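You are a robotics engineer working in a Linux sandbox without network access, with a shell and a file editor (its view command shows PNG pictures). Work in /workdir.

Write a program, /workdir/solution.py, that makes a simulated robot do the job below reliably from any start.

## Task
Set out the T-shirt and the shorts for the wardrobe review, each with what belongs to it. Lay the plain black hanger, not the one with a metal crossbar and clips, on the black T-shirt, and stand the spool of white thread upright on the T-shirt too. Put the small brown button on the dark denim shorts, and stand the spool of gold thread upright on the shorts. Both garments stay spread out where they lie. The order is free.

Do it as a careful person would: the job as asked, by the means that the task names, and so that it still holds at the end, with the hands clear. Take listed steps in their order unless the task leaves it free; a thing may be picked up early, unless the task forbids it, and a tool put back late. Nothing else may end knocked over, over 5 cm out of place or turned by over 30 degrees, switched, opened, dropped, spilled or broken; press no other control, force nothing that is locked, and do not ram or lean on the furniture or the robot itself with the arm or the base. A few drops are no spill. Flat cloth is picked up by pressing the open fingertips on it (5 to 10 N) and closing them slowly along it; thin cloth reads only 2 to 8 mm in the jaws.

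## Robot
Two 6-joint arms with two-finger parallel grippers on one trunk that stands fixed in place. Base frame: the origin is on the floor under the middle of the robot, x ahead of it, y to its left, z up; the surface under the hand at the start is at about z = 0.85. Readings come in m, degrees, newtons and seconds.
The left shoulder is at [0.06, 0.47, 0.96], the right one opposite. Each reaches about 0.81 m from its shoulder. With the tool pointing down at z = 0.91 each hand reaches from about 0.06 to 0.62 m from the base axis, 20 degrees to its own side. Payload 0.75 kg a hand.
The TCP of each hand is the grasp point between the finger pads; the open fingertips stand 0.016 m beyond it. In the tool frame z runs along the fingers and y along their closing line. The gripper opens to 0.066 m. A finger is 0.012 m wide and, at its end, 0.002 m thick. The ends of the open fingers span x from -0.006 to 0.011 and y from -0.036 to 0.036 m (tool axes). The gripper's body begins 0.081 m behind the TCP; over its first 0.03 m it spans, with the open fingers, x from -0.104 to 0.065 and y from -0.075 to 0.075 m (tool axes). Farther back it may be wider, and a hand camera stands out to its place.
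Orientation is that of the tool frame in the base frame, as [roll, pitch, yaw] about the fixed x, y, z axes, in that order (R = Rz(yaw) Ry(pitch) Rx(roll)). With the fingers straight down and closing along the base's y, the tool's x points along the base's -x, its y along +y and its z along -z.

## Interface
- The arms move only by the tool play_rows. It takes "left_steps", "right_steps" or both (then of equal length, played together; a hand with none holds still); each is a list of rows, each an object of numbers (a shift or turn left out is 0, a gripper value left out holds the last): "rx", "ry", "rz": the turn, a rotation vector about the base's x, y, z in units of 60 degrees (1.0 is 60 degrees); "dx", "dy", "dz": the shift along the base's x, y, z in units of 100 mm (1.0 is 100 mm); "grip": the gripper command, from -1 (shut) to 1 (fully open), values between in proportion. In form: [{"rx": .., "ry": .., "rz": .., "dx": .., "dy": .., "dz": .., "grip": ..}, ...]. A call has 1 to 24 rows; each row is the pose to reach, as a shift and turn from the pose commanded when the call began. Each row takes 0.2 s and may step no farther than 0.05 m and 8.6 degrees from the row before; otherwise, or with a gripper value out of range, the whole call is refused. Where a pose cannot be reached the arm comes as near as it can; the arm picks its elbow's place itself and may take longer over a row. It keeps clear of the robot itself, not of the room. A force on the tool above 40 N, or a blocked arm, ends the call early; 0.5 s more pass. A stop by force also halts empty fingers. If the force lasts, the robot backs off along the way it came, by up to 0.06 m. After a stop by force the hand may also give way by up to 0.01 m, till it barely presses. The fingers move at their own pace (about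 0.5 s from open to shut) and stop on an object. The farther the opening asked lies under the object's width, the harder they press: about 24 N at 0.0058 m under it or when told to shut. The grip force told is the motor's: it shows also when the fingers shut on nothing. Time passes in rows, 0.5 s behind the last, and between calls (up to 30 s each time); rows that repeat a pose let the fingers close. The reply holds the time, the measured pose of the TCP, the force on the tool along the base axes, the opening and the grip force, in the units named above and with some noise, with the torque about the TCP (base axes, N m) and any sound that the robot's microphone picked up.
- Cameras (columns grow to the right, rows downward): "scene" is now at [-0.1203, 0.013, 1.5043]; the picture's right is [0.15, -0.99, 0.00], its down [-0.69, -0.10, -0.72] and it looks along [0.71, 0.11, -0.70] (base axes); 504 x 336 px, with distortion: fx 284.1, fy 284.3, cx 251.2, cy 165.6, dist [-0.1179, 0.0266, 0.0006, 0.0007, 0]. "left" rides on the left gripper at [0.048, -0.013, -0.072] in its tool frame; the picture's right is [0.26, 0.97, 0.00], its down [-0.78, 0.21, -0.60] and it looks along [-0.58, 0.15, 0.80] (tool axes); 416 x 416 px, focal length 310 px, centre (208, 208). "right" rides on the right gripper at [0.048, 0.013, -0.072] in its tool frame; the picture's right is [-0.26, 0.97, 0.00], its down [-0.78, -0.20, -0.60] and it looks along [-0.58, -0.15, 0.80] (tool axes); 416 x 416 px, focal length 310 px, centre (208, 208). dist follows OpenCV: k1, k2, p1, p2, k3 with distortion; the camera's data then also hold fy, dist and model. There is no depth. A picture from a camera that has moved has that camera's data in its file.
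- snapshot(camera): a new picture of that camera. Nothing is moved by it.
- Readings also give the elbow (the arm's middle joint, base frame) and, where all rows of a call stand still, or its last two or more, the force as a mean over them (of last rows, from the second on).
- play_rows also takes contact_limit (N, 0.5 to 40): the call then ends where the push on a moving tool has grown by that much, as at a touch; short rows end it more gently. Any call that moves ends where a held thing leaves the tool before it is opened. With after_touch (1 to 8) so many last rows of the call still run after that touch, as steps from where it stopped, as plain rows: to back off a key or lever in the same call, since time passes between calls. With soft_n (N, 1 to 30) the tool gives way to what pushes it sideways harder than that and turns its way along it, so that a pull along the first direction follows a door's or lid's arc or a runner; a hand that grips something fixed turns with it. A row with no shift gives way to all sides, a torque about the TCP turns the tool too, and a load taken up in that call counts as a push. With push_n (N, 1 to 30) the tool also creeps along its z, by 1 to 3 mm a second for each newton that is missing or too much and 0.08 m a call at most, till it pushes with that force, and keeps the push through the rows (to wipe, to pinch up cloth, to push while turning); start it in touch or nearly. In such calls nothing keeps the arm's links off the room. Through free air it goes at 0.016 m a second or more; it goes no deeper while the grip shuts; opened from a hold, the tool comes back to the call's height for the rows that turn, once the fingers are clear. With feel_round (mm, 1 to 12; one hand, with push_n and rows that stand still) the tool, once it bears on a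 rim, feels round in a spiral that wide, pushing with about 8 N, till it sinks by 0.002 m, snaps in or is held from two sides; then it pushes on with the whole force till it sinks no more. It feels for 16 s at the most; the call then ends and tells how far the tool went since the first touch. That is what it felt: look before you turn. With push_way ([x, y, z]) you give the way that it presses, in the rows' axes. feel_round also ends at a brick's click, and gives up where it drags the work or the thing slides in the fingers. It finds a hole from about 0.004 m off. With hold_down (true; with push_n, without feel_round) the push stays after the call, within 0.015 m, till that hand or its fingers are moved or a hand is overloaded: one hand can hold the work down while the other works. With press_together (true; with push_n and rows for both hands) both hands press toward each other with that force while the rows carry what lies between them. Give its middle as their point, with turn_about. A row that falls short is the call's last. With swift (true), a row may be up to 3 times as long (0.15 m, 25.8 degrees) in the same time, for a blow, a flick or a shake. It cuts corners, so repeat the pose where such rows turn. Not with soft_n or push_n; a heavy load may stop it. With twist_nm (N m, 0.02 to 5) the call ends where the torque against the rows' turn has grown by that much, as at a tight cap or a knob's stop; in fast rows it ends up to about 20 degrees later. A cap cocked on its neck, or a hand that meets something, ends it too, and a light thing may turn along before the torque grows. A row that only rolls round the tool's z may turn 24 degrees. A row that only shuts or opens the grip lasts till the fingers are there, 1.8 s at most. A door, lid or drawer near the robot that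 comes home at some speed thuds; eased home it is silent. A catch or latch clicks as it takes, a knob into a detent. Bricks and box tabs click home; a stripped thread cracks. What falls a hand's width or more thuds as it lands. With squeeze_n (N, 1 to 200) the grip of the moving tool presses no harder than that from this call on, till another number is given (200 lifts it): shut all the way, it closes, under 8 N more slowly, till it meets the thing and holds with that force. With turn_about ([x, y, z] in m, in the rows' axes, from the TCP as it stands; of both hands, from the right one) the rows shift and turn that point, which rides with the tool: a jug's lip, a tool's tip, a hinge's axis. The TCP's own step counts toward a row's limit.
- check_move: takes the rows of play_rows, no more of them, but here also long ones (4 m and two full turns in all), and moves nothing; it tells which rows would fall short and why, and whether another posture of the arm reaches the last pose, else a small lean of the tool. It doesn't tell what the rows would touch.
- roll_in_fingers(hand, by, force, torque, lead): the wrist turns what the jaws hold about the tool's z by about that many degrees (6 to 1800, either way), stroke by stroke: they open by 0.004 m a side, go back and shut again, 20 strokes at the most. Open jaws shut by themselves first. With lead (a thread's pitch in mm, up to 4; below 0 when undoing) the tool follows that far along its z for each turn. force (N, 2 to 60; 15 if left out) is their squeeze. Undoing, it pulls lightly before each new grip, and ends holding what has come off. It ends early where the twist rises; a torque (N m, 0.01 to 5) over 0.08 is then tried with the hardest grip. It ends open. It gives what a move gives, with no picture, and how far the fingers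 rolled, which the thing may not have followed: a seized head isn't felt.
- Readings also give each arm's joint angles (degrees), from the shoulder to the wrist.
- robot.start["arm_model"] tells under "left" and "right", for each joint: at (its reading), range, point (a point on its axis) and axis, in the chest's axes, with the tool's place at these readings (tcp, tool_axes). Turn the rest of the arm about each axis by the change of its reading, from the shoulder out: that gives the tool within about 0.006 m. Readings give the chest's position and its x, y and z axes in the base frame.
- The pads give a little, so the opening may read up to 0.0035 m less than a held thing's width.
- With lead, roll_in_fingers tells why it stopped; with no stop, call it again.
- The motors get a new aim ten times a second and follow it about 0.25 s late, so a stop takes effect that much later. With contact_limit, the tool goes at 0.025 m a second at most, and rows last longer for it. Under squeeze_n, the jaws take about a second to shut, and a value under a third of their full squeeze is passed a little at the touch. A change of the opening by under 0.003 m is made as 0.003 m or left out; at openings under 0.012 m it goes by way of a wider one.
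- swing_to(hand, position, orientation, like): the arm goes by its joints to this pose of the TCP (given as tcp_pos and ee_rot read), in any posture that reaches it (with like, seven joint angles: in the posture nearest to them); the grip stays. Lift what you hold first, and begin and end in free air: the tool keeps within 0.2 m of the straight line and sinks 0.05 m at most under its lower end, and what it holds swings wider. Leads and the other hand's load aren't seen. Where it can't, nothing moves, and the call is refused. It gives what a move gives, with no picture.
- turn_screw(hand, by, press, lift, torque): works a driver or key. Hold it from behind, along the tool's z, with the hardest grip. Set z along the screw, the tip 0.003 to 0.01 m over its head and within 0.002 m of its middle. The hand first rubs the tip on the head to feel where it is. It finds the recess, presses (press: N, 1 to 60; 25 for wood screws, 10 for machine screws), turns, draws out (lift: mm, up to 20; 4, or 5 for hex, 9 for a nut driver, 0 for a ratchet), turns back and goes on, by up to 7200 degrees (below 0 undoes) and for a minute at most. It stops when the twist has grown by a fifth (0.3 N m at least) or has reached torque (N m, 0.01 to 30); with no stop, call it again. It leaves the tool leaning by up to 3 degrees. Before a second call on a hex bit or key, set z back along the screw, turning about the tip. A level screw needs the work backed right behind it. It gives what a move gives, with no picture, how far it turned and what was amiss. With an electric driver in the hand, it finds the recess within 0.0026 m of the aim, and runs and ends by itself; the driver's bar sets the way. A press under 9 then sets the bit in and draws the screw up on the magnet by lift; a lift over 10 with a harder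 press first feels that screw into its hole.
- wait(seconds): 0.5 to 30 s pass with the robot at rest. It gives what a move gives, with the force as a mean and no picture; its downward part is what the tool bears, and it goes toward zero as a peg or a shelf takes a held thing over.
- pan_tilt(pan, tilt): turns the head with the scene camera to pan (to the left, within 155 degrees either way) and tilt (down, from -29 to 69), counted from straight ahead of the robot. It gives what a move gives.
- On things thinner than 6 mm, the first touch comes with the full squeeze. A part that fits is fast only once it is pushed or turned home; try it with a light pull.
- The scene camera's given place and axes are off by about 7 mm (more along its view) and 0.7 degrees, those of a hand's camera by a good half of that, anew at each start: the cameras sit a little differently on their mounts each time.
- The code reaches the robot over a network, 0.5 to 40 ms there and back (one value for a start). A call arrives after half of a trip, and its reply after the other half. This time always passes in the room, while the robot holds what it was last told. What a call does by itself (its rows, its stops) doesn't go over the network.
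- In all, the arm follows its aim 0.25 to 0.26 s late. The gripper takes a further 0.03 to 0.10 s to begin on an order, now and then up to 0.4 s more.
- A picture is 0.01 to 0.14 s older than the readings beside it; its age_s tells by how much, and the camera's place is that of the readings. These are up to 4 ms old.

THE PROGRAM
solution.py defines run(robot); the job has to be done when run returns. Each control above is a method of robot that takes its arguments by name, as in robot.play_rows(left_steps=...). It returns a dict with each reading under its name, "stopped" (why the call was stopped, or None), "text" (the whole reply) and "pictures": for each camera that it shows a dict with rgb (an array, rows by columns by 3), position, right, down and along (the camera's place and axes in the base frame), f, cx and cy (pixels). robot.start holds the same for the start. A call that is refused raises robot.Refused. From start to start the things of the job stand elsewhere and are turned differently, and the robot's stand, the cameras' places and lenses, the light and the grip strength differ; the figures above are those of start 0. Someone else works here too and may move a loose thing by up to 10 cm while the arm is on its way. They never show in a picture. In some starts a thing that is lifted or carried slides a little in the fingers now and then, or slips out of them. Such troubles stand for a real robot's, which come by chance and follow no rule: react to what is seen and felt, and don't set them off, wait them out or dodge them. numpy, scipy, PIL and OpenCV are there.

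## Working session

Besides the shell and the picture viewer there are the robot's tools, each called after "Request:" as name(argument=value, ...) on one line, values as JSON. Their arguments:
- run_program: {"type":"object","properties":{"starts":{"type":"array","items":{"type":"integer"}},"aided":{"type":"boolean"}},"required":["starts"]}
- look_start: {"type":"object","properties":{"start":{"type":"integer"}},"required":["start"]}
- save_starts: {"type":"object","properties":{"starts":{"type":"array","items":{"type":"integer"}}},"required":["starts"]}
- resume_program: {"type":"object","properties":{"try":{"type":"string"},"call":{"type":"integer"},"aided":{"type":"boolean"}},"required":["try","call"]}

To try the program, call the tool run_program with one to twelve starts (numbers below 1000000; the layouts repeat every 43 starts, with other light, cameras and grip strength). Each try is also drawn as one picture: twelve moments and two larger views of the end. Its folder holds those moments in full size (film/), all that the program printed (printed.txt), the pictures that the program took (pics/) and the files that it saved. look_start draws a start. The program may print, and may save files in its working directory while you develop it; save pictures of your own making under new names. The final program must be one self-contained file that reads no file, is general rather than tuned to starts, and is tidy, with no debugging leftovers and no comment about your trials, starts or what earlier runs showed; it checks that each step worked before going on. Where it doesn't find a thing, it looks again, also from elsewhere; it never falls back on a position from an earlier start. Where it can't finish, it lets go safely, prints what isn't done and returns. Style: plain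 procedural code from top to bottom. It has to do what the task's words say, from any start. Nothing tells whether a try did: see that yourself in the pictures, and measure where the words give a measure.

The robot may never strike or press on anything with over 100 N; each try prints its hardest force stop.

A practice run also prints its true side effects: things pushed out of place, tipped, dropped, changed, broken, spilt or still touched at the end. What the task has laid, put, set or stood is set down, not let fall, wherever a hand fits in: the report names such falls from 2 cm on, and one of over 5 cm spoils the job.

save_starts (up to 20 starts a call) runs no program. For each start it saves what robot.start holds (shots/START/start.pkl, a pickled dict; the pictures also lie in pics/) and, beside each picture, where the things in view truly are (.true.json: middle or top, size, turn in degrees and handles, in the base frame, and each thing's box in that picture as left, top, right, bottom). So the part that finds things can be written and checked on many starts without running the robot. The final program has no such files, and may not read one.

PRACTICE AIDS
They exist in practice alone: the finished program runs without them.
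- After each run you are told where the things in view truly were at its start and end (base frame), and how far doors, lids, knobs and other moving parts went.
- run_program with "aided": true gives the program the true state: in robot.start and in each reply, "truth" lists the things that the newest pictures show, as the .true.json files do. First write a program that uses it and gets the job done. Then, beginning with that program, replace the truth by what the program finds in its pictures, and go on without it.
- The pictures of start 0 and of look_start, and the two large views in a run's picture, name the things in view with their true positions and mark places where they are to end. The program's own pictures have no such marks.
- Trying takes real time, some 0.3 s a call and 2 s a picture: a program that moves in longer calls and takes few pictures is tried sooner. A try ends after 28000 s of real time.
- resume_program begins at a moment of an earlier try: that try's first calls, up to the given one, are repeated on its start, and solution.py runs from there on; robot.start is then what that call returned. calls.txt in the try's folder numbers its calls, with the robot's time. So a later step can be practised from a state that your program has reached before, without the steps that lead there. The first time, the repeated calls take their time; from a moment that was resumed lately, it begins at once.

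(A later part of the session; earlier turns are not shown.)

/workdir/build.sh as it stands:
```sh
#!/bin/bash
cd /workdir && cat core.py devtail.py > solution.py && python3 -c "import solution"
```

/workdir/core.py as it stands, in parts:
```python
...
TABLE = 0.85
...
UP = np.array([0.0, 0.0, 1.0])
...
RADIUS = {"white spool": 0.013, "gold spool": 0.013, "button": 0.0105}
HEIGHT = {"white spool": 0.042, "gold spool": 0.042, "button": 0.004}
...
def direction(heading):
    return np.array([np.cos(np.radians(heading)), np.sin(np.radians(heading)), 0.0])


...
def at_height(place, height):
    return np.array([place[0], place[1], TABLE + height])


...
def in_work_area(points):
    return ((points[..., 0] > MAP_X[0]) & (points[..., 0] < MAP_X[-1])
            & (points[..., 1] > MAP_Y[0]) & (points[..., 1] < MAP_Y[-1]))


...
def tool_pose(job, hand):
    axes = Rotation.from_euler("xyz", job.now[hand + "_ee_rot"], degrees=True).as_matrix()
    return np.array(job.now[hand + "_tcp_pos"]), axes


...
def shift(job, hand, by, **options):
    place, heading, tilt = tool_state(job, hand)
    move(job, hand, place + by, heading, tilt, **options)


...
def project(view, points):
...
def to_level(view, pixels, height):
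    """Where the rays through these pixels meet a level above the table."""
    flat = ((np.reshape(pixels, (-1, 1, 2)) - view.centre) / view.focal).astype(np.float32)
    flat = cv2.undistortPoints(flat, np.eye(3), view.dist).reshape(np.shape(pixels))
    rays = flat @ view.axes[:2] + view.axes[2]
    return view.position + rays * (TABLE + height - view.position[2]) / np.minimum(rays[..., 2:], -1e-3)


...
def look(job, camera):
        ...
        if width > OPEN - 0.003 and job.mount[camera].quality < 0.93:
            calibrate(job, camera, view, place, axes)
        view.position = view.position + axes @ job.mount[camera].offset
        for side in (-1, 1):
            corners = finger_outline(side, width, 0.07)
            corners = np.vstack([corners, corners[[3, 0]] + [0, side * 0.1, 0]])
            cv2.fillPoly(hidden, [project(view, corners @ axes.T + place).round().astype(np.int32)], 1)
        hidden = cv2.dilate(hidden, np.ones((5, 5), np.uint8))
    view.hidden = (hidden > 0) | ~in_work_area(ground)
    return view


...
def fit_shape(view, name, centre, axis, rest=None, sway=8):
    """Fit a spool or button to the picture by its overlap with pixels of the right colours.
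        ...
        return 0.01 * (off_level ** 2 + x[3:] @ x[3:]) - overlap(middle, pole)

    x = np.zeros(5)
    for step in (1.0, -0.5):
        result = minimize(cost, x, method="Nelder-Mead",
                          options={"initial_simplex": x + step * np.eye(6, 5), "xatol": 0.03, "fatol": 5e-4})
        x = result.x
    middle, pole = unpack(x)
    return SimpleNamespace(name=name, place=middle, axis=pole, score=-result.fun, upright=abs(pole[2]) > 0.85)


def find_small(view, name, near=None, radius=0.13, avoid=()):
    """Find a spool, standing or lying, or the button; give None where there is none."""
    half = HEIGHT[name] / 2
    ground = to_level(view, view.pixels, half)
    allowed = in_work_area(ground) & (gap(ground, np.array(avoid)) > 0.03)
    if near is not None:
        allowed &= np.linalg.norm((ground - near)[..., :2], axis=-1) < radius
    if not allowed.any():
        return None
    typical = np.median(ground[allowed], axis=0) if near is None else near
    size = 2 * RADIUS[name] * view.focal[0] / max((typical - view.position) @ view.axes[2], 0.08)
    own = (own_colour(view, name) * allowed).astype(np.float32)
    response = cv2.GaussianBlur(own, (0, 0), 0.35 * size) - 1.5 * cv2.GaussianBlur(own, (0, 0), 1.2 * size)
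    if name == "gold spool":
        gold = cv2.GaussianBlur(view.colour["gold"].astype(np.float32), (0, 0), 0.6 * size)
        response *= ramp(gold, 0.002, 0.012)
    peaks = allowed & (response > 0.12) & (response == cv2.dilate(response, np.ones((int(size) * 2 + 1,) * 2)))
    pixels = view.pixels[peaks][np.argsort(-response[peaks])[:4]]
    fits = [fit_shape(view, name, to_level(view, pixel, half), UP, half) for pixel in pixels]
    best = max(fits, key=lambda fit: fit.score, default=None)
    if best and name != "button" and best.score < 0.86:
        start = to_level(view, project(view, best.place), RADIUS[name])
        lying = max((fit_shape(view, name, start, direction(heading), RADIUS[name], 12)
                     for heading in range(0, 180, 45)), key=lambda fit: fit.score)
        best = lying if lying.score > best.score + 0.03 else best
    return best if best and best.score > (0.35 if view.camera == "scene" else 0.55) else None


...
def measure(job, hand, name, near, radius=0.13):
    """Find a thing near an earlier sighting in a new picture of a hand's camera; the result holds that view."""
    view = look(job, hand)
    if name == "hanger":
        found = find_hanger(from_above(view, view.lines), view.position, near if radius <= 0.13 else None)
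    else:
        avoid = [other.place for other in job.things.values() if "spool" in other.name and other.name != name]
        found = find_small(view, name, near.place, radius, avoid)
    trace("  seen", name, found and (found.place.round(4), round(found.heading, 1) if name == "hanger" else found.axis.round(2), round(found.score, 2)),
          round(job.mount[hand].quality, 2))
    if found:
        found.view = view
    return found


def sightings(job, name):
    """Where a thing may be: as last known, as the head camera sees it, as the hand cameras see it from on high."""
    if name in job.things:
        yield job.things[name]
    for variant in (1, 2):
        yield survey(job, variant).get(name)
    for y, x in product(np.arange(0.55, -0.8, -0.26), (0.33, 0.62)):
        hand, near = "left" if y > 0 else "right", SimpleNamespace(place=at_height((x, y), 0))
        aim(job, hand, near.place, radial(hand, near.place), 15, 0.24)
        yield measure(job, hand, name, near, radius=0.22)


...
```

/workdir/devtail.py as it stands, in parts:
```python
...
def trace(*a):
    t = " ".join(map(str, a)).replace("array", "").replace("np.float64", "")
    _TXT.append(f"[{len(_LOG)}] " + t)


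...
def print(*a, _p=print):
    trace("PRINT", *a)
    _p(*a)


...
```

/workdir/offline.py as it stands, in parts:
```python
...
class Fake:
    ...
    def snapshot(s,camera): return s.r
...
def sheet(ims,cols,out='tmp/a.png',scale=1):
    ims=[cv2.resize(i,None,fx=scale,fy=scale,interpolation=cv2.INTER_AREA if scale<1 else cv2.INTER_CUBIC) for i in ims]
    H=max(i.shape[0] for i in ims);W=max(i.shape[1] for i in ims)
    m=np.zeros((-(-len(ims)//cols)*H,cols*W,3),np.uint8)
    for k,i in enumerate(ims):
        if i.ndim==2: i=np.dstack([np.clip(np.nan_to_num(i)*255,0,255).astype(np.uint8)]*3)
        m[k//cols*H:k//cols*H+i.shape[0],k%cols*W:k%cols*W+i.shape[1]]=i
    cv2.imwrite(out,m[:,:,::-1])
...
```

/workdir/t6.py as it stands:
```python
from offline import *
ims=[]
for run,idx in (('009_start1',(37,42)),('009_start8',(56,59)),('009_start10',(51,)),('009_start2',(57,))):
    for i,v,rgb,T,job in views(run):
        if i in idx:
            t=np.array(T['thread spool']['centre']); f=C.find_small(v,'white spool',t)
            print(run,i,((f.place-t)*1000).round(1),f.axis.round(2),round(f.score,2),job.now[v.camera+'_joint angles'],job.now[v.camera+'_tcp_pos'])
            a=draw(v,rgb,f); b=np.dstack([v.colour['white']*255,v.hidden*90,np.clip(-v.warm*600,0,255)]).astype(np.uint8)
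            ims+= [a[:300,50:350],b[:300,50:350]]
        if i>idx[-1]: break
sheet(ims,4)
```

View /workdir/tmp/a.png

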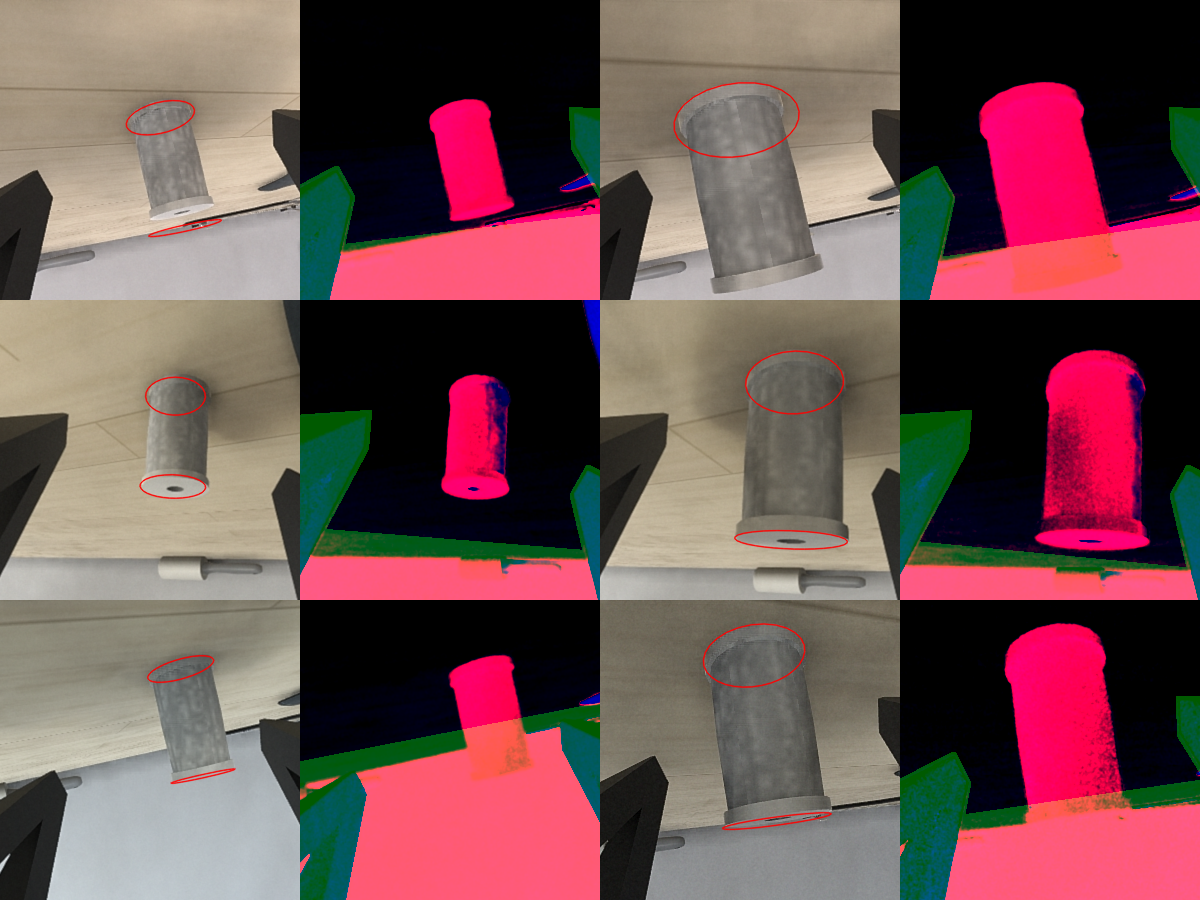

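```bash
cd /workdir && cat > ed.py <<'E'
s=open('/workdir/core.py').read()
def rep(a,b,n=1):
    global s
    assert s.count(a)>=1,a
    s=s.replace(a,b) if n==0 else s.replace(a,b,n)
def between(a,b,new):
    global s
    i=s.index(a); j=s.index(b,i) if b else len(s)
    s=s[:i]+new+s[j:]
def save(): open('/workdir/core.py','w').write(s)
E
python3 - <<'E'
import sys; sys.path.insert(0,'/workdir')
from ed import *
rep('''    view.hidden = (hidden > 0) | ~in_work_area(ground)
''','''        wall = cv2.morphologyEx((view.colour["white"] > 0.5).astype(np.uint8), cv2.MORPH_OPEN, np.ones((5, 171)))
        hidden |= cv2.dilate(wall, np.ones((15, 41), np.uint8))
    view.hidden = (hidden > 0) | ~in_work_area(ground)
''')
rep('''    return SimpleNamespace(name=name, place=middle, axis=pole, score=-result.fun, upright=abs(pole[2]) > 0.85)
''','''    upright = abs(pole[2]) > 0.85
    return SimpleNamespace(name=name, place=middle, axis=pole, score=-result.fun, upright=upright,
                           level=middle[2] - TABLE - (HEIGHT[name] / 2 if upright else RADIUS[name]))
''')
rep('''def find_small(view, name, near=None, radius=0.13, avoid=()):
    """Find a spool, standing or lying, or the button; give None where there is none."""
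    half = HEIGHT[name] / 2
''','''def find_small(view, name, near=None, radius=0.13, avoid=(), level=0.0):
    """Find a spool, standing or lying, or the button, on a surface at about this level; None where there is none."""
    half = level + HEIGHT[name] / 2
''')
rep('''        start = to_level(view, project(view, best.place), RADIUS[name])
        lying = max((fit_shape(view, name, start, direction(heading), RADIUS[name], 12)
''','''        start = to_level(view, project(view, best.place), level + RADIUS[name])
        lying = max((fit_shape(view, name, start, direction(heading), level + RADIUS[name], 12)
''')
rep('''    best = max(fits, key=lambda fit: fit.score, default=None)
    if best and name''','''    if near is not None:
        fits.append(fit_shape(view, name, at_height(near, half), UP, half))
    best = max(fits, key=lambda fit: fit.score, default=None)
    if best and name''')
rep("found = find_small(view, name, near.place, radius, avoid)","found = find_small(view, name, near.place, radius, avoid, near.level)")
rep("SimpleNamespace(place=at_height((x, y), 0))","SimpleNamespace(place=at_height((x, y), 0), level=0)")
save()
E
sed -i "s/f=C.find_small(v,'white spool',t)/f=C.find_small(v,'white spool',t,level={'009_start1':-.007}.get(run,.004))/" t6.py; python3 t6.py | cut -c1-70; ./build.sh
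```

```text
009_start1 37 [ 4.3 -1.1 -6.7] [0.01 0.04 1.  ] 0.93 [34.4, 46.5, 0.0,
009_start1 42 [ 4.1 -1.6 -2.7] [-0.04  0.02  1.  ] 0.97 [34.5, 64.1, 0
009_start8 56 [11.8  5.   1.3] [0.03 0.12 0.99] 0.81 [35.0, 44.6, 0.0,
009_start8 59 [7.2 7.6 3.9] [0.07 0.09 0.99] 0.8 [34.8, 60.0, 0.0, 33.
009_start10 51 [-8.6 14.9  7.5] [-0.02 -0.01  1.  ] 0.96 [29.4, 50.0, 
009_start2 57 [ 2.7 -2.6  5. ] [-0.   -0.06  1.  ] 0.95 [27.9, 60.0, 0
```

Request:
run_program(starts=[1,8,10,3,5,6], aided=true)

```text
start 1: the program ran to its end; ended at 268 s after 197 calls; force stops 0; side effects: machine thread tipped; black tee was pushed out of place; picture: runs/010_start1/film.png
truly, at the start (base frame, m): T-shirt hanger middle [0.466, -0.01, 0.854], turned -90.0 degrees; black T-shirt middle [0.548, -0.47, 0.852], its own corners (two of the hem, then the upper outer ends) [[0.26, -0.235, 0.852], [0.26, -0.705, 0.852], [0.727, -0.78, 0.851], [0.728, -0.161, 0.851]], the middle of its top edge [0.812, -0.47, 0.852], 100% lying open; thread spool middle [0.658, -0.055, 0.871], turned -38.0 degrees; button middle [0.418, 0.287, 0.852], turned -98.0 degrees; denim shorts middle [0.649, 0.35, 0.853], its own corners (two of the hem, then the upper outer ends) [[0.463, 0.613, 0.852], [0.463, 0.087, 0.852], [0.837, 0.151, 0.855], [0.837, 0.547, 0.859]], the middle of its top edge [0.838, 0.35, 0.852], 100% lying open; gold topstitching thread middle [0.259, 0.459, 0.871], turned 5.0 degrees
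truly, at the end (base frame, m): T-shirt hanger middle [0.495, -0.434, 0.858], turned -135.0 degrees; black T-shirt middle [0.476, -0.433, 0.853], its own corners (two of the hem, then the upper outer ends) [[0.235, -0.267, 0.855], [0.21, -0.647, 0.824], [0.666, -0.727, 0.851], [0.617, -0.125, 0.851]], the middle of its top edge [0.724, -0.411, 0.852], 99% lying open; thread spool middle [0.362, -0.349, 0.877], turned -75.0 degrees; button middle [0.608, 0.431, 0.857], turned -98.0 degrees; denim shorts middle [0.649, 0.35, 0.853], its own corners (two of the hem, then the upper outer ends) [[0.463, 0.613, 0.852], [0.463, 0.086, 0.852], [0.837, 0.15, 0.853], [0.837, 0.549, 0.857]], the middle of its top edge [0.838, 0.35, 0.852], 100% lying open; gold topstitching thread middle [0.657, 0.456, 0.867], turned -54.0 degrees
Setback with the gold spool: lying
Setback with the gold spool: lying
Setback with the gold spool: lying
Setback with the gold spool: lying
Setback with the gold spool: lying
Setback with the gold spool: lying
Setback with the gold spool: lying
Setback with the gold spool: lying
Setback with the gold spool: lying
Setback with the gold spool: lying
Setback with the gold spool: lying
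Setback with the gold spool: lying
Setback with the gold spool: lying
Setback with the gold spool: lying
Not done: gold spool

start 8: the program ran to its end; ended at 347 s after 243 calls; force stops 0; side effects: machine thread tipped; picture: runs/010_start8/film.png
truly, at the start (base frame, m): T-shirt hanger middle [0.466, -0.01, 0.854], turned -90.0 degrees; black T-shirt middle [0.548, -0.47, 0.852], its own corners (two of the hem, then the upper outer ends) [[0.26, -0.235, 0.852], [0.26, -0.705, 0.852], [0.728, -0.78, 0.851], [0.728, -0.161, 0.851]], the middle of its top edge [0.812, -0.47, 0.852], 100% lying open; thread spool middle [0.635, 0.058, 0.871], turned 75.0 degrees; button middle [0.409, 0.386, 0.852], turned -48.0 degrees; denim shorts middle [0.649, 0.35, 0.853], its own corners (two of the hem, then the upper outer ends) [[0.463, 0.613, 0.852], [0.463, 0.087, 0.852], [0.837, 0.151, 0.855], [0.837, 0.548, 0.859]], the middle of its top edge [0.837, 0.35, 0.852], 100% lying open; gold topstitching thread middle [0.28, 0.323, 0.871], turned -5.0 degrees
truly, at the end (base frame, m): T-shirt hanger middle [0.617, -0.522, 0.858], turned -129.0 degrees; black T-shirt middle [0.548, -0.47, 0.852], its own corners (two of the hem, then the upper outer ends) [[0.26, -0.235, 0.852], [0.26, -0.705, 0.852], [0.728, -0.78, 0.851], [0.726, -0.161, 0.851]], the middle of its top edge [0.812, -0.47, 0.852], 100% lying open; thread spool middle [0.479, -0.387, 0.875], turned 72.0 degrees; button middle [0.609, 0.454, 0.857], turned -44.0 degrees; denim shorts middle [0.649, 0.35, 0.853], its own corners (two of the hem, then the upper outer ends) [[0.463, 0.614, 0.852], [0.463, 0.087, 0.852], [0.837, 0.15, 0.853], [0.837, 0.549, 0.857]], the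 middle of its top edge [0.837, 0.35, 0.852], 100% lying open; gold topstitching thread middle [0.649, 0.458, 0.867], turned -81.0 degrees
Setback with the gold spool: lying
Setback with the gold spool: lying
Setback with the gold spool: lying
Setback with the gold spool: lying
Setback with the gold spool: lying
Setback with the gold spool: lying
Setback with the gold spool: lying
Setback with the gold spool: lying
Setback with the gold spool: lying
Setback with the gold spool: lying
Setback with the gold spool: lying
Setback with the gold spool: lying
Setback with the gold spool: lying
Setback with the gold spool: lying
Not done: gold spool

start 10: the program ran to its end; ended at 277 s after 201 calls; force stops 0; side effects: machine thread tipped; picture: runs/010_start10/film.png
truly, at the start (base frame, m): T-shirt hanger middle [0.466, -0.11, 0.854], turned -90.0 degrees; black T-shirt middle [0.548, -0.57, 0.852], its own corners (two of the hem, then the upper outer ends) [[0.26, -0.335, 0.852], [0.26, -0.805, 0.852], [0.727, -0.88, 0.851], [0.728, -0.261, 0.851]], the middle of its top edge [0.812, -0.57, 0.852], 100% lying open; thread spool middle [0.727, -0.099, 0.871], turned 57.0 degrees; button middle [0.319, 0.286, 0.852], turned 59.0 degrees; denim shorts middle [0.649, 0.25, 0.853], its own corners (two of the hem, then the upper outer ends) [[0.463, 0.513, 0.852], [0.463, -0.013, 0.852], [0.837, 0.051, 0.855], [0.837, 0.447, 0.859]], the middle of its top edge [0.838, 0.25, 0.852], 100% lying open; gold topstitching thread middle [0.314, 0.43, 0.871], turned -118.0 degrees
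truly, at the end (base frame, m): T-shirt hanger middle [0.609, -0.596, 0.858], turned -135.0 degrees; black T-shirt middle [0.549, -0.571, 0.852], its own corners (two of the hem, then the upper outer ends) [[0.265, -0.337, 0.852], [0.26, -0.803, 0.852], [0.727, -0.88, 0.851], [0.727, -0.261, 0.851]], the middle of its top edge [0.812, -0.57, 0.852], 100% lying open; thread spool middle [0.484, -0.463, 0.875], turned 45.0 degrees; button middle [0.597, 0.359, 0.857], turned 63.0 degrees; denim shorts middle [0.649, 0.25, 0.853], its own corners (two of the hem, then the upper outer ends) [[0.463, 0.513, 0.852], [0.463, -0.014, 0.852], [0.837, 0.05, 0.853], [0.837, 0.449, 0.857]], the middle of its top edge [0.838, 0.25, 0.852], 100% lying open; gold topstitching thread middle [0.632, 0.347, 0.867], turned -106.0 degrees
Setback with the white spool: the white spool has moved
Setback with the white spool: lying
Setback with the gold spool: lying
Setback with the gold spool: lying
Setback with the gold spool: lying
Setback with the gold spool: lying
Setback with the gold spool: lying
Setback with the gold spool: lying
Setback with the gold spool: lying
Setback with the gold spool: lying
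Setback with the gold spool: lying
Setback with the gold spool: lying
Setback with the gold spool: lying
Setback with the gold spool: lying
Setback with the gold spool: lying
Setback with the gold spool: lying
Not done: gold spool

start 3: the program ran to its end; ended at 230 s after 172 calls; force stops 0; side effects: none; picture: runs/010_start3/film.png
truly, at the start (base frame, m): T-shirt hanger middle [0.466, -0.06, 0.854], turned -90.0 degrees; black T-shirt middle [0.548, -0.52, 0.852], its own corners (two of the hem, then the upper outer ends) [[0.26, -0.285, 0.852], [0.26, -0.755, 0.852], [0.728, -0.83, 0.851], [0.728, -0.211, 0.851]], the middle of its top edge [0.812, -0.52, 0.852], 100% lying open; thread spool middle [0.702, -0.116, 0.871], turned -119.0 degrees; button middle [0.298, 0.391, 0.852], turned -5.0 degrees; denim shorts middle [0.649, 0.3, 0.853], its own corners (two of the hem, then the upper outer ends) [[0.463, 0.563, 0.852], [0.463, 0.037, 0.852], [0.837, 0.101, 0.855], [0.837, 0.498, 0.859]], the middle of its top edge [0.837, 0.3, 0.852], 100% lying open; gold topstitching thread middle [0.378, 0.396, 0.871], turned 100.0 degrees
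truly, at the end (base frame, m): T-shirt hanger middle [0.594, -0.569, 0.858], turned -137.0 degrees; black T-shirt middle [0.548, -0.52, 0.852], its own corners (two of the hem, then the upper outer ends) [[0.26, -0.285, 0.852], [0.26, -0.755, 0.852], [0.728, -0.83, 0.851], [0.728, -0.211, 0.851]], the middle of its top edge [0.812, -0.52, 0.852], 100% lying open; thread spool middle [0.482, -0.42, 0.875], turned -142.0 degrees; button middle [0.607, 0.406, 0.857], turned -5.0 degrees; denim shorts middle [0.651, 0.3, 0.853], its own corners (two of the hem, then the upper outer ends) [[0.466, 0.561, 0.852], [0.462, 0.039, 0.852], [0.837, 0.1, 0.853], [0.837, 0.499, 0.856]], the middle of its top edge [0.838, 0.3, 0.852], 100% lying open; gold topstitching thread middle [0.63, 0.407, 0.876], turned 77.0 degrees
Setback with the gold spool: the gold spool has moved
Done.

start 5: the program ran to its end; ended at 323 s after 236 calls; force stops 0; side effects: machine thread tipped; picture: runs/010_start5/film.png
truly, at the start (base frame, m): T-shirt hanger middle [0.466, -0.01, 0.854], turned -90.0 degrees; black T-shirt middle [0.548, -0.47, 0.852], its own corners (two of the hem, then the upper outer ends) [[0.26, -0.235, 0.852], [0.26, -0.705, 0.852], [0.728, -0.78, 0.851], [0.728, -0.161, 0.851]], the middle of its top edge [0.812, -0.47, 0.852], 100% lying open; thread spool middle [0.641, 0.046, 0.871], turned 17.0 degrees; button middle [0.296, 0.465, 0.852], turned 106.0 degrees; denim shorts middle [0.649, 0.35, 0.853], its own corners (two of the hem, then the upper outer ends) [[0.463, 0.613, 0.852], [0.463, 0.087, 0.852], [0.837, 0.151, 0.855], [0.837, 0.548, 0.859]], the middle of its top edge [0.837, 0.35, 0.852], 100% lying open; gold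 topstitching thread middle [0.441, 0.348, 0.871], turned -77.0 degrees
truly, at the end (base frame, m): T-shirt hanger middle [0.603, -0.523, 0.858], turned -129.0 degrees; black T-shirt middle [0.548, -0.47, 0.852], its own corners (two of the hem, then the upper outer ends) [[0.26, -0.235, 0.852], [0.26, -0.705, 0.852], [0.728, -0.78, 0.851], [0.728, -0.161, 0.851]], the middle of its top edge [0.812, -0.47, 0.852], 100% lying open; thread spool middle [0.465, -0.407, 0.875], turned 12.0 degrees; button middle [0.609, 0.442, 0.857], turned 105.0 degrees; denim shorts middle [0.649, 0.35, 0.853], its own corners (two of the hem, then the upper outer ends) [[0.463, 0.614, 0.852], [0.463, 0.087, 0.852], [0.837, 0.15, 0.853], [0.837, 0.549, 0.857]], the middle of its top edge [0.837, 0.35, 0.852], 100% lying open; gold topstitching thread middle [0.648, 0.457, 0.867], turned -76.0 degrees
Setback with the white spool: the white spool has moved
Setback with the gold spool: lying
Setback with the gold spool: lying
Setback with the gold spool: lying
Setback with the gold spool: lying
Setback with the gold spool: lying
Setback with the gold spool: lying
Setback with the gold spool: lying
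Setback with the gold spool: lying
Setback with the gold spool: lying
Setback with the gold spool: lying
Setback with the gold spool: lying
Setback with the gold spool: lying
Setback with the gold spool: lying
Setback with the gold spool: lying
Not done: gold spool

start 6: the program ran to its end; ended at 418 s after 324 calls; force stops 0; side effects: black tee was pushed out of place; picture: runs/010_start6/film.png
truly, at the start (base frame, m): T-shirt hanger middle [0.466, -0.11, 0.854], turned -90.0 degrees; black T-shirt middle [0.548, -0.57, 0.852], its own corners (two of the hem, then the upper outer ends) [[0.26, -0.335, 0.852], [0.26, -0.805, 0.852], [0.728, -0.88, 0.851], [0.728, -0.261, 0.851]], the middle of its top edge [0.812, -0.57, 0.852], 100% lying open; thread spool middle [0.643, -0.168, 0.871], turned -57.0 degrees; button middle [0.352, 0.14, 0.852], turned -114.0 degrees; denim shorts middle [0.649, 0.25, 0.853], its own corners (two of the hem, then the upper outer ends) [[0.463, 0.513, 0.852], [0.463, -0.013, 0.852], [0.837, 0.051, 0.855], [0.837, 0.448, 0.859]], the middle of its top edge [0.837, 0.25, 0.852], 100% lying open; gold topstitching thread middle [0.328, 0.236, 0.871], turned -107.0 degrees
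truly, at the end (base frame, m): T-shirt hanger middle [0.494, -0.774, 0.864], turned -171.0 degrees; black T-shirt middle [0.542, -0.814, 0.847], its own corners (two of the hem, then the upper outer ends) [[0.51, -0.602, 0.852], [0.236, -0.912, 0.852], [0.677, -0.934, 0.666], [0.584, -0.595, 0.851]], the middle of its top edge [0.778, -0.816, 0.852], 66% lying open; button middle [0.594, 0.35, 0.857], turned -127.0 degrees; denim shorts middle [0.649, 0.25, 0.853], its own corners (two of the hem, then the upper outer ends) [[0.463, 0.514, 0.852], [0.463, -0.013, 0.852], [0.837, 0.05, 0.853], [0.837, 0.449, 0.857]], the middle of its top edge [0.837, 0.25, 0.852], 100% lying open; gold topstitching thread middle [0.62, 0.37, 0.876], turned -102.0 degrees
Setback with the white spool: lying
Setback with the white spool: lying
Setback with the white spool: lying
Setback with the white spool: lying
Setback with the white spool: lying
Setback with the white spool: lying
Setback with the white spool: the white spool has moved
Setback with the white spool: the white spool has moved
Setback with the white spool: the white spool has moved
Setback with the white spool: the white spool has moved
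Setback with the white spool: lying
Setback with the white spool: lying
Setback with the white spool: lying
Setback with the white spool: lying
Setback with the white spool: lying
Setback with the white spool: lying
Not done: hanger, white spool
```

```bash
cd /workdir && cat > tr.sh <<'E'
#!/bin/bash
# tr.sh run from to
awk -v a=${2:-0} -v b=${3:-9999} '{n=substr($1,2)+0; if(n>=a&&n<=b)print}' /workdir/runs/$1/trace.txt | sed 's/  */ /g; s/[()]//g; s/np.True_/T/g' | cut -c1-${4:-150}
E
chmod +x tr.sh; ./tr.sh 010_start1 0 85; echo; ./tr.sh 010_start6 0 100
```

```text
[9] survey {'hanger': [ 0.344, -0.005, 0.854], 0.88, True, 'gold spool': [0.247, 0.468, 0.871], 0.79, True, 'white spool': [ 0.625, -0.043, 0.871], 0.
[12] seen hanger [ 0.3548, -0.0202, 0.8527], 1.9, 1.0 0.98
[14] seen hanger [ 0.3633, -0.0212, 0.8535], 2.4, 1.0 0.98
[26] MARK closed hanger 0.0047 [ 0.3591 -0.0172 0.8665] [[102.9, 7.2, -12.5], 90, [0.85, 0.858]]
[30] leg [ 0.3053 -0.0231 0.8989] 0.0047 [61.1, 33.8, 0.0, 71.2, 0.4, 74.1, -31.4]
[31] leg [ 0.34 -0.0954 0.8987] 0.0047 [53.2, 26.1, 0.0, 84.4, -0.1, 69.2, -29.7]
[32] leg [ 0.3799 -0.1699 0.8974] 0.0047 [43.1, 21.0, 0.0, 93.0, 0.1, 65.6, -29.8]
[33] leg [ 0.4161 -0.2443 0.8959] 0.0047 [32.3, 17.9, 0.0, 98.1, 0.2, 63.2, -31.2]
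[34] leg [ 0.4508 -0.3176 0.8953] 0.0047 [21.1, 17.8, 0.0, 98.4, 0.4, 63.2, -32.7]
[35] leg [ 0.493 -0.3921 0.9047] 0.0047 [10.0, 19.7, 0.0, 93.4, 0.5, 65.0, -34.2]
[36] MARK carried [ 0.493 -0.3921 0.9047] [[ 71. , -77.9, -18.7], 94, [0.868, 0.904]]
[44] MARK release [ 0.4957 -0.3925 0.8751] [[ 71.3, -78.5, -15.1], 92, [0.846, 0.873]]
[52] seen hanger [ 0.4844, -0.3871, 0.8536], 313.5, 0.99 0.98
[55] seen white spool [ 0.6588, -0.0586, 0.8633], [-0.02, 0.03, 1. ], 0.95 0.98
[57] seen white spool [ 0.662 , -0.0564, 0.8647], [-0.03, 0.03, 1. ], 0.94 0.98
[60] MARK closed white spool 0.024 [ 0.6651 -0.0568 0.8748] [[-6.1, 0.8, -2.8], 0, [0.851, 0.893]]
[64] leg [ 0.6194 -0.1028 0.9103] 0.024 [33.0, 39.9, 0.0, 72.5, 3.0, 17.3, -3.9]
[65] leg [ 0.5714 -0.1506 0.9095] 0.024 [30.9, 28.3, 0.0, 93.8, 23.4, 8.0, -25.3]
[66] leg [ 0.5251 -0.1972 0.9109] 0.024 [28.9, 18.5, 0.0, 110.4, 81.3, 4.2, -85.0]
[67] leg [ 0.4765 -0.2458 0.907 ] 0.024 [25.5, 9.4, 0.0, 125.4, 125.1, 8.2, -131.0]
[68] leg [ 0.4299 -0.2931 0.9075] 0.024 [20.3, 0.2, 0.0, 138.4, 126.3, 13.4, -136.0]
[69] leg [ 0.3825 -0.3401 0.9063] 0.024 [12.3, -9.3, 0.0, 150.0, 117.3, 19.2, -133.6]
[70] MARK carried [ 0.3825 -0.3401 0.9063] [[-11.5, -11.9, -16.3], 3, [0.869, 0.912]]
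[85] MARK release [ 0.3963 -0.3383 0.8863] [[107.7, -93.7, -28.3], 91, [0.852, 0.864], [-14.3, -8.7, -15.3], 0, [0.85, 0.892]]

[9] survey {'hanger': [ 0.348, -0.105, 0.854], 0.96, True, 'gold spool': [0.32 , 0.244, 0.871], 0.83, True, 'white spool': [ 0.631, -0.161, 0.871], 0.
[12] seen hanger [ 0.348 , -0.1097, 0.8531], -1.8, 1.0 1.0
[14] seen hanger [ 0.3567, -0.1066, 0.8532], -3.3, 1.0 1.0
[27] MARK closed hanger 0.005 [ 0.3541 -0.1068 0.8683] [[106.9, -2.2, -14.3], 90, [0.85, 0.858]]
[31] leg [ 0.3358 -0.151 0.9043] 0.005 [48.9, 16.9, 0.0, 97.9, 0.6, 63.7, -38.6]
[32] leg [ 0.3694 -0.2241 0.8984] 0.005 [38.1, 13.4, 0.0, 104.4, 0.7, 61.5, -41.3]
[33] leg [ 0.3988 -0.295 0.8967] 0.005 [27.0, 11.2, 0.0, 108.1, 0.6, 60.0, -43.7]
[34] leg [ 0.4297 -0.3651 0.8992] 0.005 [15.5, 11.4, 0.0, 107.2, 0.8, 60.5, -47.2]
[35] leg [ 0.4662 -0.4331 0.9022] 0.005 [4.8, 14.9, 0.0, 101.3, 0.9, 62.7, -49.5]
[36] leg [ 0.4968 -0.5046 0.8962] 0.005 [-4.8, 20.8, 0.0, 93.6, 0.8, 64.9, -50.6]
[37] MARK carried [ 0.4968 -0.5046 0.8962] [[ 72.2, -79.4, -28.2], 98, [0.84, 0.895]]
[44] MARK release [ 0.4998 -0.5053 0.8768] [[ 72.2, -80.7, -11.8], 90, [0.858, 0.872]]
[52] seen hanger [ 0.5222, -0.4707, 0.8539], -42.0, 0.91 1.0
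[55] seen white spool [ 0.6371, -0.1757, 0.8649], [ 0.04, -0.04, 1. ], 0.96 1.0
[57] seen white spool [ 0.6441, -0.177 , 0.8663], [ 0.01, -0.05, 1. ], 0.96 1.0
[62] seen white spool [ 0.6477, -0.1763, 0.868 ], [ 0.01, -0.05, 1. ], 0.95 1.0
[65] MARK closed white spool 0.0249 [ 0.6478 -0.1746 0.8809] [[-3.8, 7.6, -9.9], 2, [0.85, 0.893]]
[68] leg [ 0.6407 -0.2533 0.9191] 0.0249 [19.3, 38.9, 0.0, 62.7, 4.9, 51.4, -10.5]
[69] leg [ 0.6333 -0.3377 0.9119] 0.0249 [10.3, 33.5, 0.0, 73.3, 10.7, 48.2, -22.0]
[70] leg [ 0.6223 -0.4188 0.9102] 0.0249 [1.1, 29.8, 0.0, 80.2, 16.0, 46.8, -34.7]
[71] leg [ 0.6145 -0.5001 0.9097] 0.0249 [-8.4, 29.4, 0.0, 80.7, 19.9, 49.7, -45.4]
[73] leg [ 0.6073 -0.5842 0.911 ] 0.0249 [-18.5, 31.4, 0.0, 77.3, 23.7, 53.9, -56.6]
[74] leg [ 0.5977 -0.6613 0.9064] 0.0249 [-26.9, 36.6, 0.0, 68.9, 24.5, 61.1, -63.5]
[75] MARK carried [ 0.5977 -0.6613 0.9064] [[-24.7, 78.3, -42.4], 91, [0.847, 0.88], [ -7.7, -3.7, -14.4], 5, [0.87, 0.914]]
[82] MARK release [ 0.6002 -0.6631 0.8895] [[-27.2, 81.1, -25.5], 91, [0.848, 0.879], [ -8.2, -2.9, -14.5], 4, [0.853, 0.897]]
[89] seen white spool [ 0.5627, -0.6621, 0.8616], [ 0.99, 0.13, -0.07], 0.96 1.0
[89] PRINT Setback with the white spool: lying
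[92] seen white spool [ 0.5628, -0.6617, 0.8633], [ 0.99, 0.13, -0.06], 0.95 1.0
[92] PRINT Setback with the white spool: lying
[93] seen white spool [ 0.5628, -0.6618, 0.8631], [ 0.99, 0.14, -0.04], 0.95 1.0
[93] PRINT Setback with the white spool: lying
[94] seen white spool [ 0.5632, -0.6618, 0.8629], [ 0.99, 0.12, -0.08], 0.95 1.0
[94] PRINT Setback with the white spool: lying
[95] seen white spool [ 0.5631, -0.6617, 0.8632], [ 0.99, 0.13, -0.05], 0.95 1.0
[95] PRINT Setback with the white spool: lying
[96] seen white spool [ 0.5627, -0.6615, 0.864 ], [ 0.99, 0.14, -0.02], 0.95 1.0
[96] PRINT Setback with the white spool: lying
[99] seen gold spool [0.3407, 0.2379, 0.8706], [-0.12, -0. , 0.99], 0.88 0.95
```

```bash
cd /workdir && for s in 3 5 8 10; do ./tr.sh 010_start$s | grep MARK | cut -c1-120 | sed 's/MARK //'; echo; done | head -70; cat > exp1.py <<'E'

def _run(robot):
    job = SimpleNamespace(robot=robot, now=robot.start, parked=set())
    hand = "right"
    job.now = robot.wait(seconds=0.5)
    out = []
    def tr():
        T = {t["name"]: t for t in robot.snapshot(camera=hand)["truth"]}
        g = T["T-shirt hanger"]
        out.append((round(job.now["time"]), g["tilt"], round(1000 * (g["centre"][2] - tool_pose(job, hand)[0][2]))))
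    tr()
    shift(job, hand, 0.07 * UP, pace=0.015)
    tr()
    for i in range(14):
        job.now = robot.wait(seconds=1.5)
        tr()
    for i in range(10):
        shift(job, hand, np.array([0, 0.07, 0]) * (-1) ** (i + 1), within=0.015, pace=0.02)
        tr()
    print(out)
E
cat core.py devtail.py exp1.py > solution.py; sed -n 24,29p runs/010_start6/calls.txt
```

```text
[33] closed hanger 0.0046 [ 0.3681 -0.0489 0.864 ] [[106.9, -13.1, -10. ], 90, [0.85, 0.858]]
[43] carried [ 0.5233 -0.4855 0.8916] [[ 67.7, -82.5, -13.6], 91, [0.87, 0.885]]
[50] release [ 0.5267 -0.4868 0.8724] [[ 67.3, -82.2, -14.4], 91, [0.85, 0.867]]
[66] closed white spool 0.0241 [ 0.6993 -0.111 0.8929] [[ 2.7, -4. , -20.9], 0, [0.851, 0.893]]
[76] carried [ 0.4668 -0.424 0.9237] [[ 8.2, 3. , -10.7], 4, [0.891, 0.935]]
[84] release [ 0.467 -0.4257 0.9018] [[ 127. , -143.3, -43.8], 90, [0.854, 0.862], [10. , 1.7, -9.8], 5, [0.869, 0.
[105] closed gold spool 0.0241 [0.345 0.3595 0.8784] [[-3. , 1.5, -7.4], 0, [0.85, 0.892]]
[112] carried [0.6102 0.4041 0.9047] [[-2.2, 0.9, -7.7], 0, [0.876, 0.918]]
[119] release [0.6131 0.4043 0.8856] [[-3.1, 0.7, -7.6], 0, [0.857, 0.899]]
[141] closed button 0.0205 [0.3032 0.3894 0.866 ] [[ -5.2, 1.6, -14. ], 0, [0.85, 0.854]]
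[149] carried [0.6105 0.4043 0.8923] [[ -4.5, 1.7, -14.3], 0, [0.876, 0.88], [ 25.5, 2.7, -16.3], 49, [0.851, 0.902
[156] release [0.6137 0.404 0.8746] [[ -4.7, 2. , -14.6], 1, [0.858, 0.862], [21.3, 1. , 2.4], 11, [0.853, 0.901]]

[25] closed hanger 0.0048 [0.3652 0.0021 0.8666] [[109.8, -13.1, -12.6], 90, [0.85, 0.858]]
[34] carried [ 0.5198 -0.4522 0.9038] [[ 79.2, -70.8, -12.8], 90, [0.88, 0.902]]
[42] release [ 0.5239 -0.4522 0.8739] [[ 79.1, -71.8, -14.9], 91, [0.848, 0.87]]
[68] closed white spool 0.0244 [0.5375 0.0612 0.8775] [[-3.5, 1.8, -6.5], 0, [0.85, 0.892]]
[73] carried [ 0.3962 -0.0037 0.9074] [[-4.2, 1.7, -7.4], 1, [0.879, 0.921]]
[86] release [ 0.3944 -0.0058 0.8791] [[-4.4, 1.8, -7.1], 3, [0.85, 0.893]]
[103] closed white spool 0.0244 [0.3919 0.0061 0.8804] [[ 0.1, -11.1, -9.4], 1, [0.85, 0.892]]
[112] carried [ 0.4669 -0.4013 0.9091] [[ 136.1, -121.7, -51.1], 90, [0.853, 0.862], [-2.9, -5.7, -9.1], 3, [0.878,
[121] release [ 0.4674 -0.4025 0.8883] [[ 135.6, -120.5, -30.3], 90, [0.853, 0.862], [-3.4, -5.5, -9.3], 4, [0.857,
[139] closed gold spool 0.0244 [0.4433 0.3471 0.8783] [[-2.3, 0.9, -7.3], 0, [0.85, 0.893]]
[147] carried [0.6105 0.4389 0.9057] [[-1.5, 0.1, -6.7], 1, [0.878, 0.921]]
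[153] release [0.6119 0.44 0.8866] [[-0.9, 0. , -6.6], 0, [0.859, 0.901]]
[174] closed button 0.0204 [0.3019 0.4575 0.866 ] [[ -5.9, 1.5, -14. ], 0, [0.85, 0.854]]
[185] carried [0.6124 0.4414 0.8918] [[ -4.4, 0.6, -13.8], 2, [0.875, 0.88]]
[191] release [0.6142 0.4412 0.8739] [[ -4.2, 0.8, -13.9], 2, [0.858, 0.862], [32.8, 13.8, -6.9], 90, [0.851, 0.883

[27] closed hanger 0.005 [ 0.3662 -0.0129 0.8649] [[103.8, 3.9, -10.9], 90, [0.85, 0.858]]
[37] carried [ 0.5292 -0.4526 0.8956] [[ 81.8, -67.4, -24.6], 96, [0.853, 0.89]]
[44] release [ 0.5337 -0.4546 0.8734] [[ 83.3, -67.4, -15.4], 91, [0.849, 0.867]]
[62] closed white spool 0.0215 [0.6505 0.0666 0.8822] [[-14.5, -7.6, -10.2], 3, [0.85, 0.894]]
[71] carried [ 0.3947 -0.0046 0.9121] [[-15.7, -9.4, -6.1], 3, [0.884, 0.928]]
[80] release [ 0.3945 -0.0061 0.8849] [[-17.5, -10.9, -5.9], 4, [0.857, 0.901]]
[96] closed white spool 0.0251 [ 0.3732 -0.0146 0.8791] [[-2.2, 1.6, -8.1], 0, [0.85, 0.892]]
[106] carried [ 0.4762 -0.3879 0.9062] [[ -0.2, 0.9, -12.2], 2, [0.873, 0.915]]
[115] release [ 0.4783 -0.3879 0.8875] [[ 138.7, -134.1, -29.5], 90, [0.853, 0.862], [ -0.3, -0.1, -11.5], 3, [0.85
[132] closed gold spool 0.0254 [0.2747 0.319 0.8785] [[ 5.3, 4. , -7.5], 0, [0.85, 0.892]]
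[142] carried [0.61 0.4509 0.9059] [[-1. , 0.1, -5.9], 3, [0.878, 0.922]]
[149] release [0.6122 0.4521 0.8858] [[-1.2, -0.1, -5.8], 3, [0.858, 0.902]]
[181] closed button 0.0205 [0.4099 0.3778 0.8666] [[ -2.9, 3.2, -14.6], 1, [0.85, 0.854]]
[190] carried [0.6098 0.4532 0.8929] [[ -3.8, 0.8, -13.9], 2, [0.876, 0.881]]
[197] release [0.6128 0.4531 0.8745] [[ -3.8, 0.9, -14.5], 2, [0.858, 0.863], [35.2, 4.9, -7.5], 90, [0.851, 0.883]

[26] closed hanger 0.005 [ 0.3706 -0.1107 0.8653] [[106.4, 0.7, -11.3], 90, [0.85, 0.858]]
[35] carried [ 0.525 -0.5275 0.8931] [[ 81. , -67.5, -13.1], 91, [0.871, 0.889]]
[43] release [ 0.5286 -0.5287 0.8728] [[ 80.4, -68.3, -13.8], 91, [0.85, 0.868]]
[75] closed white spool 0.0244 [ 0.6339 -0.0986 0.883 ] [[ 2.1, -10.4, -12. ], 0, [0.85, 0.892]]
[85] carried [ 0.4781 -0.4599 0.9133] [[ 130.9, -136.1, -55.3], 90, [0.854, 0.862], [ 2.9, -4.1, -8.3], 3, [0.884, 
[94] release [ 0.4774 -0.4598 0.8903] [[ 131.6, -136.2, -32.3], 90, [0.854, 0.862], [ 3.6, -5.2, -7.3], 4, [0.86, 0
[110] closed gold spool 0.0238 [0.3164 0.4304 0.8789] [[-2.4, -0.4, -7.9], 0, [0.85, 0.892]]
[117] carried [0.5999 0.3554 0.9048] [[-2.9, -0.4, -7.8], 0, [0.876, 0.918]]
[124] release [0.6011 0.3551 0.8872] [[-3.1, -0.1, -8.2], 0, [0.858, 0.9]]
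[145] closed button 0.0205 [0.3245 0.2847 0.8661] [[ -5.5, 1.3, -14.1], 0, [0.85, 0.854]]
[153] carried [0.5997 0.3556 0.8924] [[ -4.7, 2.4, -14.4], 0, [0.876, 0.88]]
[160] release [0.6013 0.3554 0.8739] [[ -5.3, 2.6, -13.9], 0, [0.858, 0.861], [30.7, -9.4, -6.9], 90, [0.851, 0.883

24 43.3 s play_rows
25 46.6 s play_rows
26 46.7 s snapshot
27 47.9 s play_rows
28 49.0 s play_rows
29 50.0 s play_rows
```

Request:
resume_program(try="010_start6", call=26, aided=true)

```text
start 6: the program ran to its end; ended at 96 s after 53 calls; force stops 0; side effects: tee hanger is still touched; picture: runs/011_start6/film.png
truly, at the start (base frame, m): T-shirt hanger middle [0.466, -0.11, 0.854], turned -90.0 degrees; black T-shirt middle [0.548, -0.57, 0.852], its own corners (two of the hem, then the upper outer ends) [[0.26, -0.335, 0.852], [0.26, -0.805, 0.852], [0.728, -0.88, 0.851], [0.728, -0.261, 0.851]], the middle of its top edge [0.812, -0.57, 0.852], 100% lying open; thread spool middle [0.643, -0.168, 0.871], turned -57.0 degrees; button middle [0.352, 0.14, 0.852], turned -114.0 degrees; denim shorts middle [0.649, 0.25, 0.853], its own corners (two of the hem, then the upper outer ends) [[0.463, 0.513, 0.852], [0.463, -0.013, 0.852], [0.837, 0.051, 0.855], [0.837, 0.448, 0.859]], the middle of its top edge [0.837, 0.25, 0.852], 100% lying open; gold topstitching thread middle [0.328, 0.236, 0.871], turned -107.0 degrees
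truly, at the end (base frame, m): T-shirt hanger middle [0.456, -0.106, 0.899], turned -90.0 degrees; black T-shirt middle [0.548, -0.57, 0.852], its own corners (two of the hem, then the upper outer ends) [[0.26, -0.335, 0.852], [0.26, -0.805, 0.852], [0.728, -0.88, 0.851], [0.728, -0.261, 0.851]], the middle of its top edge [0.812, -0.57, 0.852], 100% lying open; button middle [0.352, 0.14, 0.852], turned -114.0 degrees; denim shorts middle [0.649, 0.25, 0.853], its own corners (two of the hem, then the upper outer ends) [[0.463, 0.513, 0.852], [0.463, -0.013, 0.852], [0.837, 0.051, 0.855], [0.837, 0.448, 0.859]], the middle of its top edge [0.837, 0.25, 0.852], 100% lying open; gold topstitching thread middle [0.328, 0.236, 0.871], turned -107.0 degrees
[(48, 90, -14), (51, 108, -47), (53, 108, -48), (55, 108, -48), (57, 108, -48), (59, 108, -48), (61, 108, -48), (63, 108, -49), (65, 109, -49), (67, 109, -50), (69, 109, -49), (71, 109, -50), (74, 109, -50), (76, 109, -50), (78, 109, -50), (80, 109, -51), (81, 111, -53), (83, 113, -57), (84, 111, -53), (86, 113, -57), (88, 111, -54), (89, 112, -57), (91, 111, -54), (92, 112, -56), (94, 111, -54), (96, 112, -56)]
```

```bash
cd /workdir && python3 - <<'E'
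import pickle
for run in ('009_start1','009_start2','009_start8','009_start10','010_start1','010_start3','010_start5','010_start6','010_start8','010_start10'):
    L=pickle.load(open(f'runs/{run}/log.pkl','rb')); out=[]; last=None
    for n,kw,r in L:
        for h in('right','left'):
            if n=='play_rows' and h+'_steps' in kw and kw[h+'_steps'][-1].get('grip')==-1: out.append((r[h+'_width'],r[h+'_grasp_force']))
    print(run,out)
E
python3 - <<'E'
import sys; sys.path.insert(0,'/workdir')
import os; os.chdir('/workdir')
import pickle,cv2,numpy as np
from offline import sheet
def pic(run,i):
    L=pickle.load(open(f'runs/{run}/log.pkl','rb'))
    while L[i][0]!='snapshot': i-=1
    return list(L[i][2]['pictures'].values())[0]['rgb']
g=lambda a:(255*(a/255.)**.55).astype(np.uint8)
z=lambda a,x,y:cv2.resize(g(a[y:y+139,x:x+139]),None,fx=3,fy=3,interpolation=cv2.INTER_CUBIC)
sheet([g(pic('011_start6',2)),g(pic('011_start6',8)),g(pic('010_start6',11)),z(pic('009_start10',45),30,75),z(pic('009_start8',50),30,70),z(pic('010_start6',11),30,90)],3)
E
```

```text
009_start1 [(0.0047, 32.6), (0.0205, 32.7)]
009_start2 [(0.005, 22.4), (0.0217, 21.8), (0.0249, 21.9), (0.0206, 21.3)]
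009_start8 [(0.005, 22.6), (0.0535, 0.1), (0.0254, 22.2), (0.0205, 22.0)]
009_start10 [(0.0046, 33.2), (0.0238, 32.7), (0.0205, 32.5)]
010_start1 [(0.0047, 32.7), (0.024, 33.2), (0.0243, 32.3), (0.0205, 33.0)]
010_start3 [(0.0046, 33.1), (0.0241, 32.5), (0.0241, 32.8), (0.0205, 33.1)]
010_start5 [(0.0048, 31.7), (0.0244, 31.1), (0.0244, 30.0), (0.0244, 31.5), (0.0204, 30.6)]
010_start6 [(0.005, 21.5), (0.0249, 21.1), (0.0243, 21.4), (0.0204, 21.9), (0.005, 21.7), (0.0048, 22.1)]
010_start8 [(0.005, 22.7), (0.0215, 23.3), (0.0251, 22.8), (0.0254, 22.7), (0.0205, 22.6)]
010_start10 [(0.005, 32.9), (0.0244, 32.0), (0.0238, 32.2), (0.0205, 32.9)]
```

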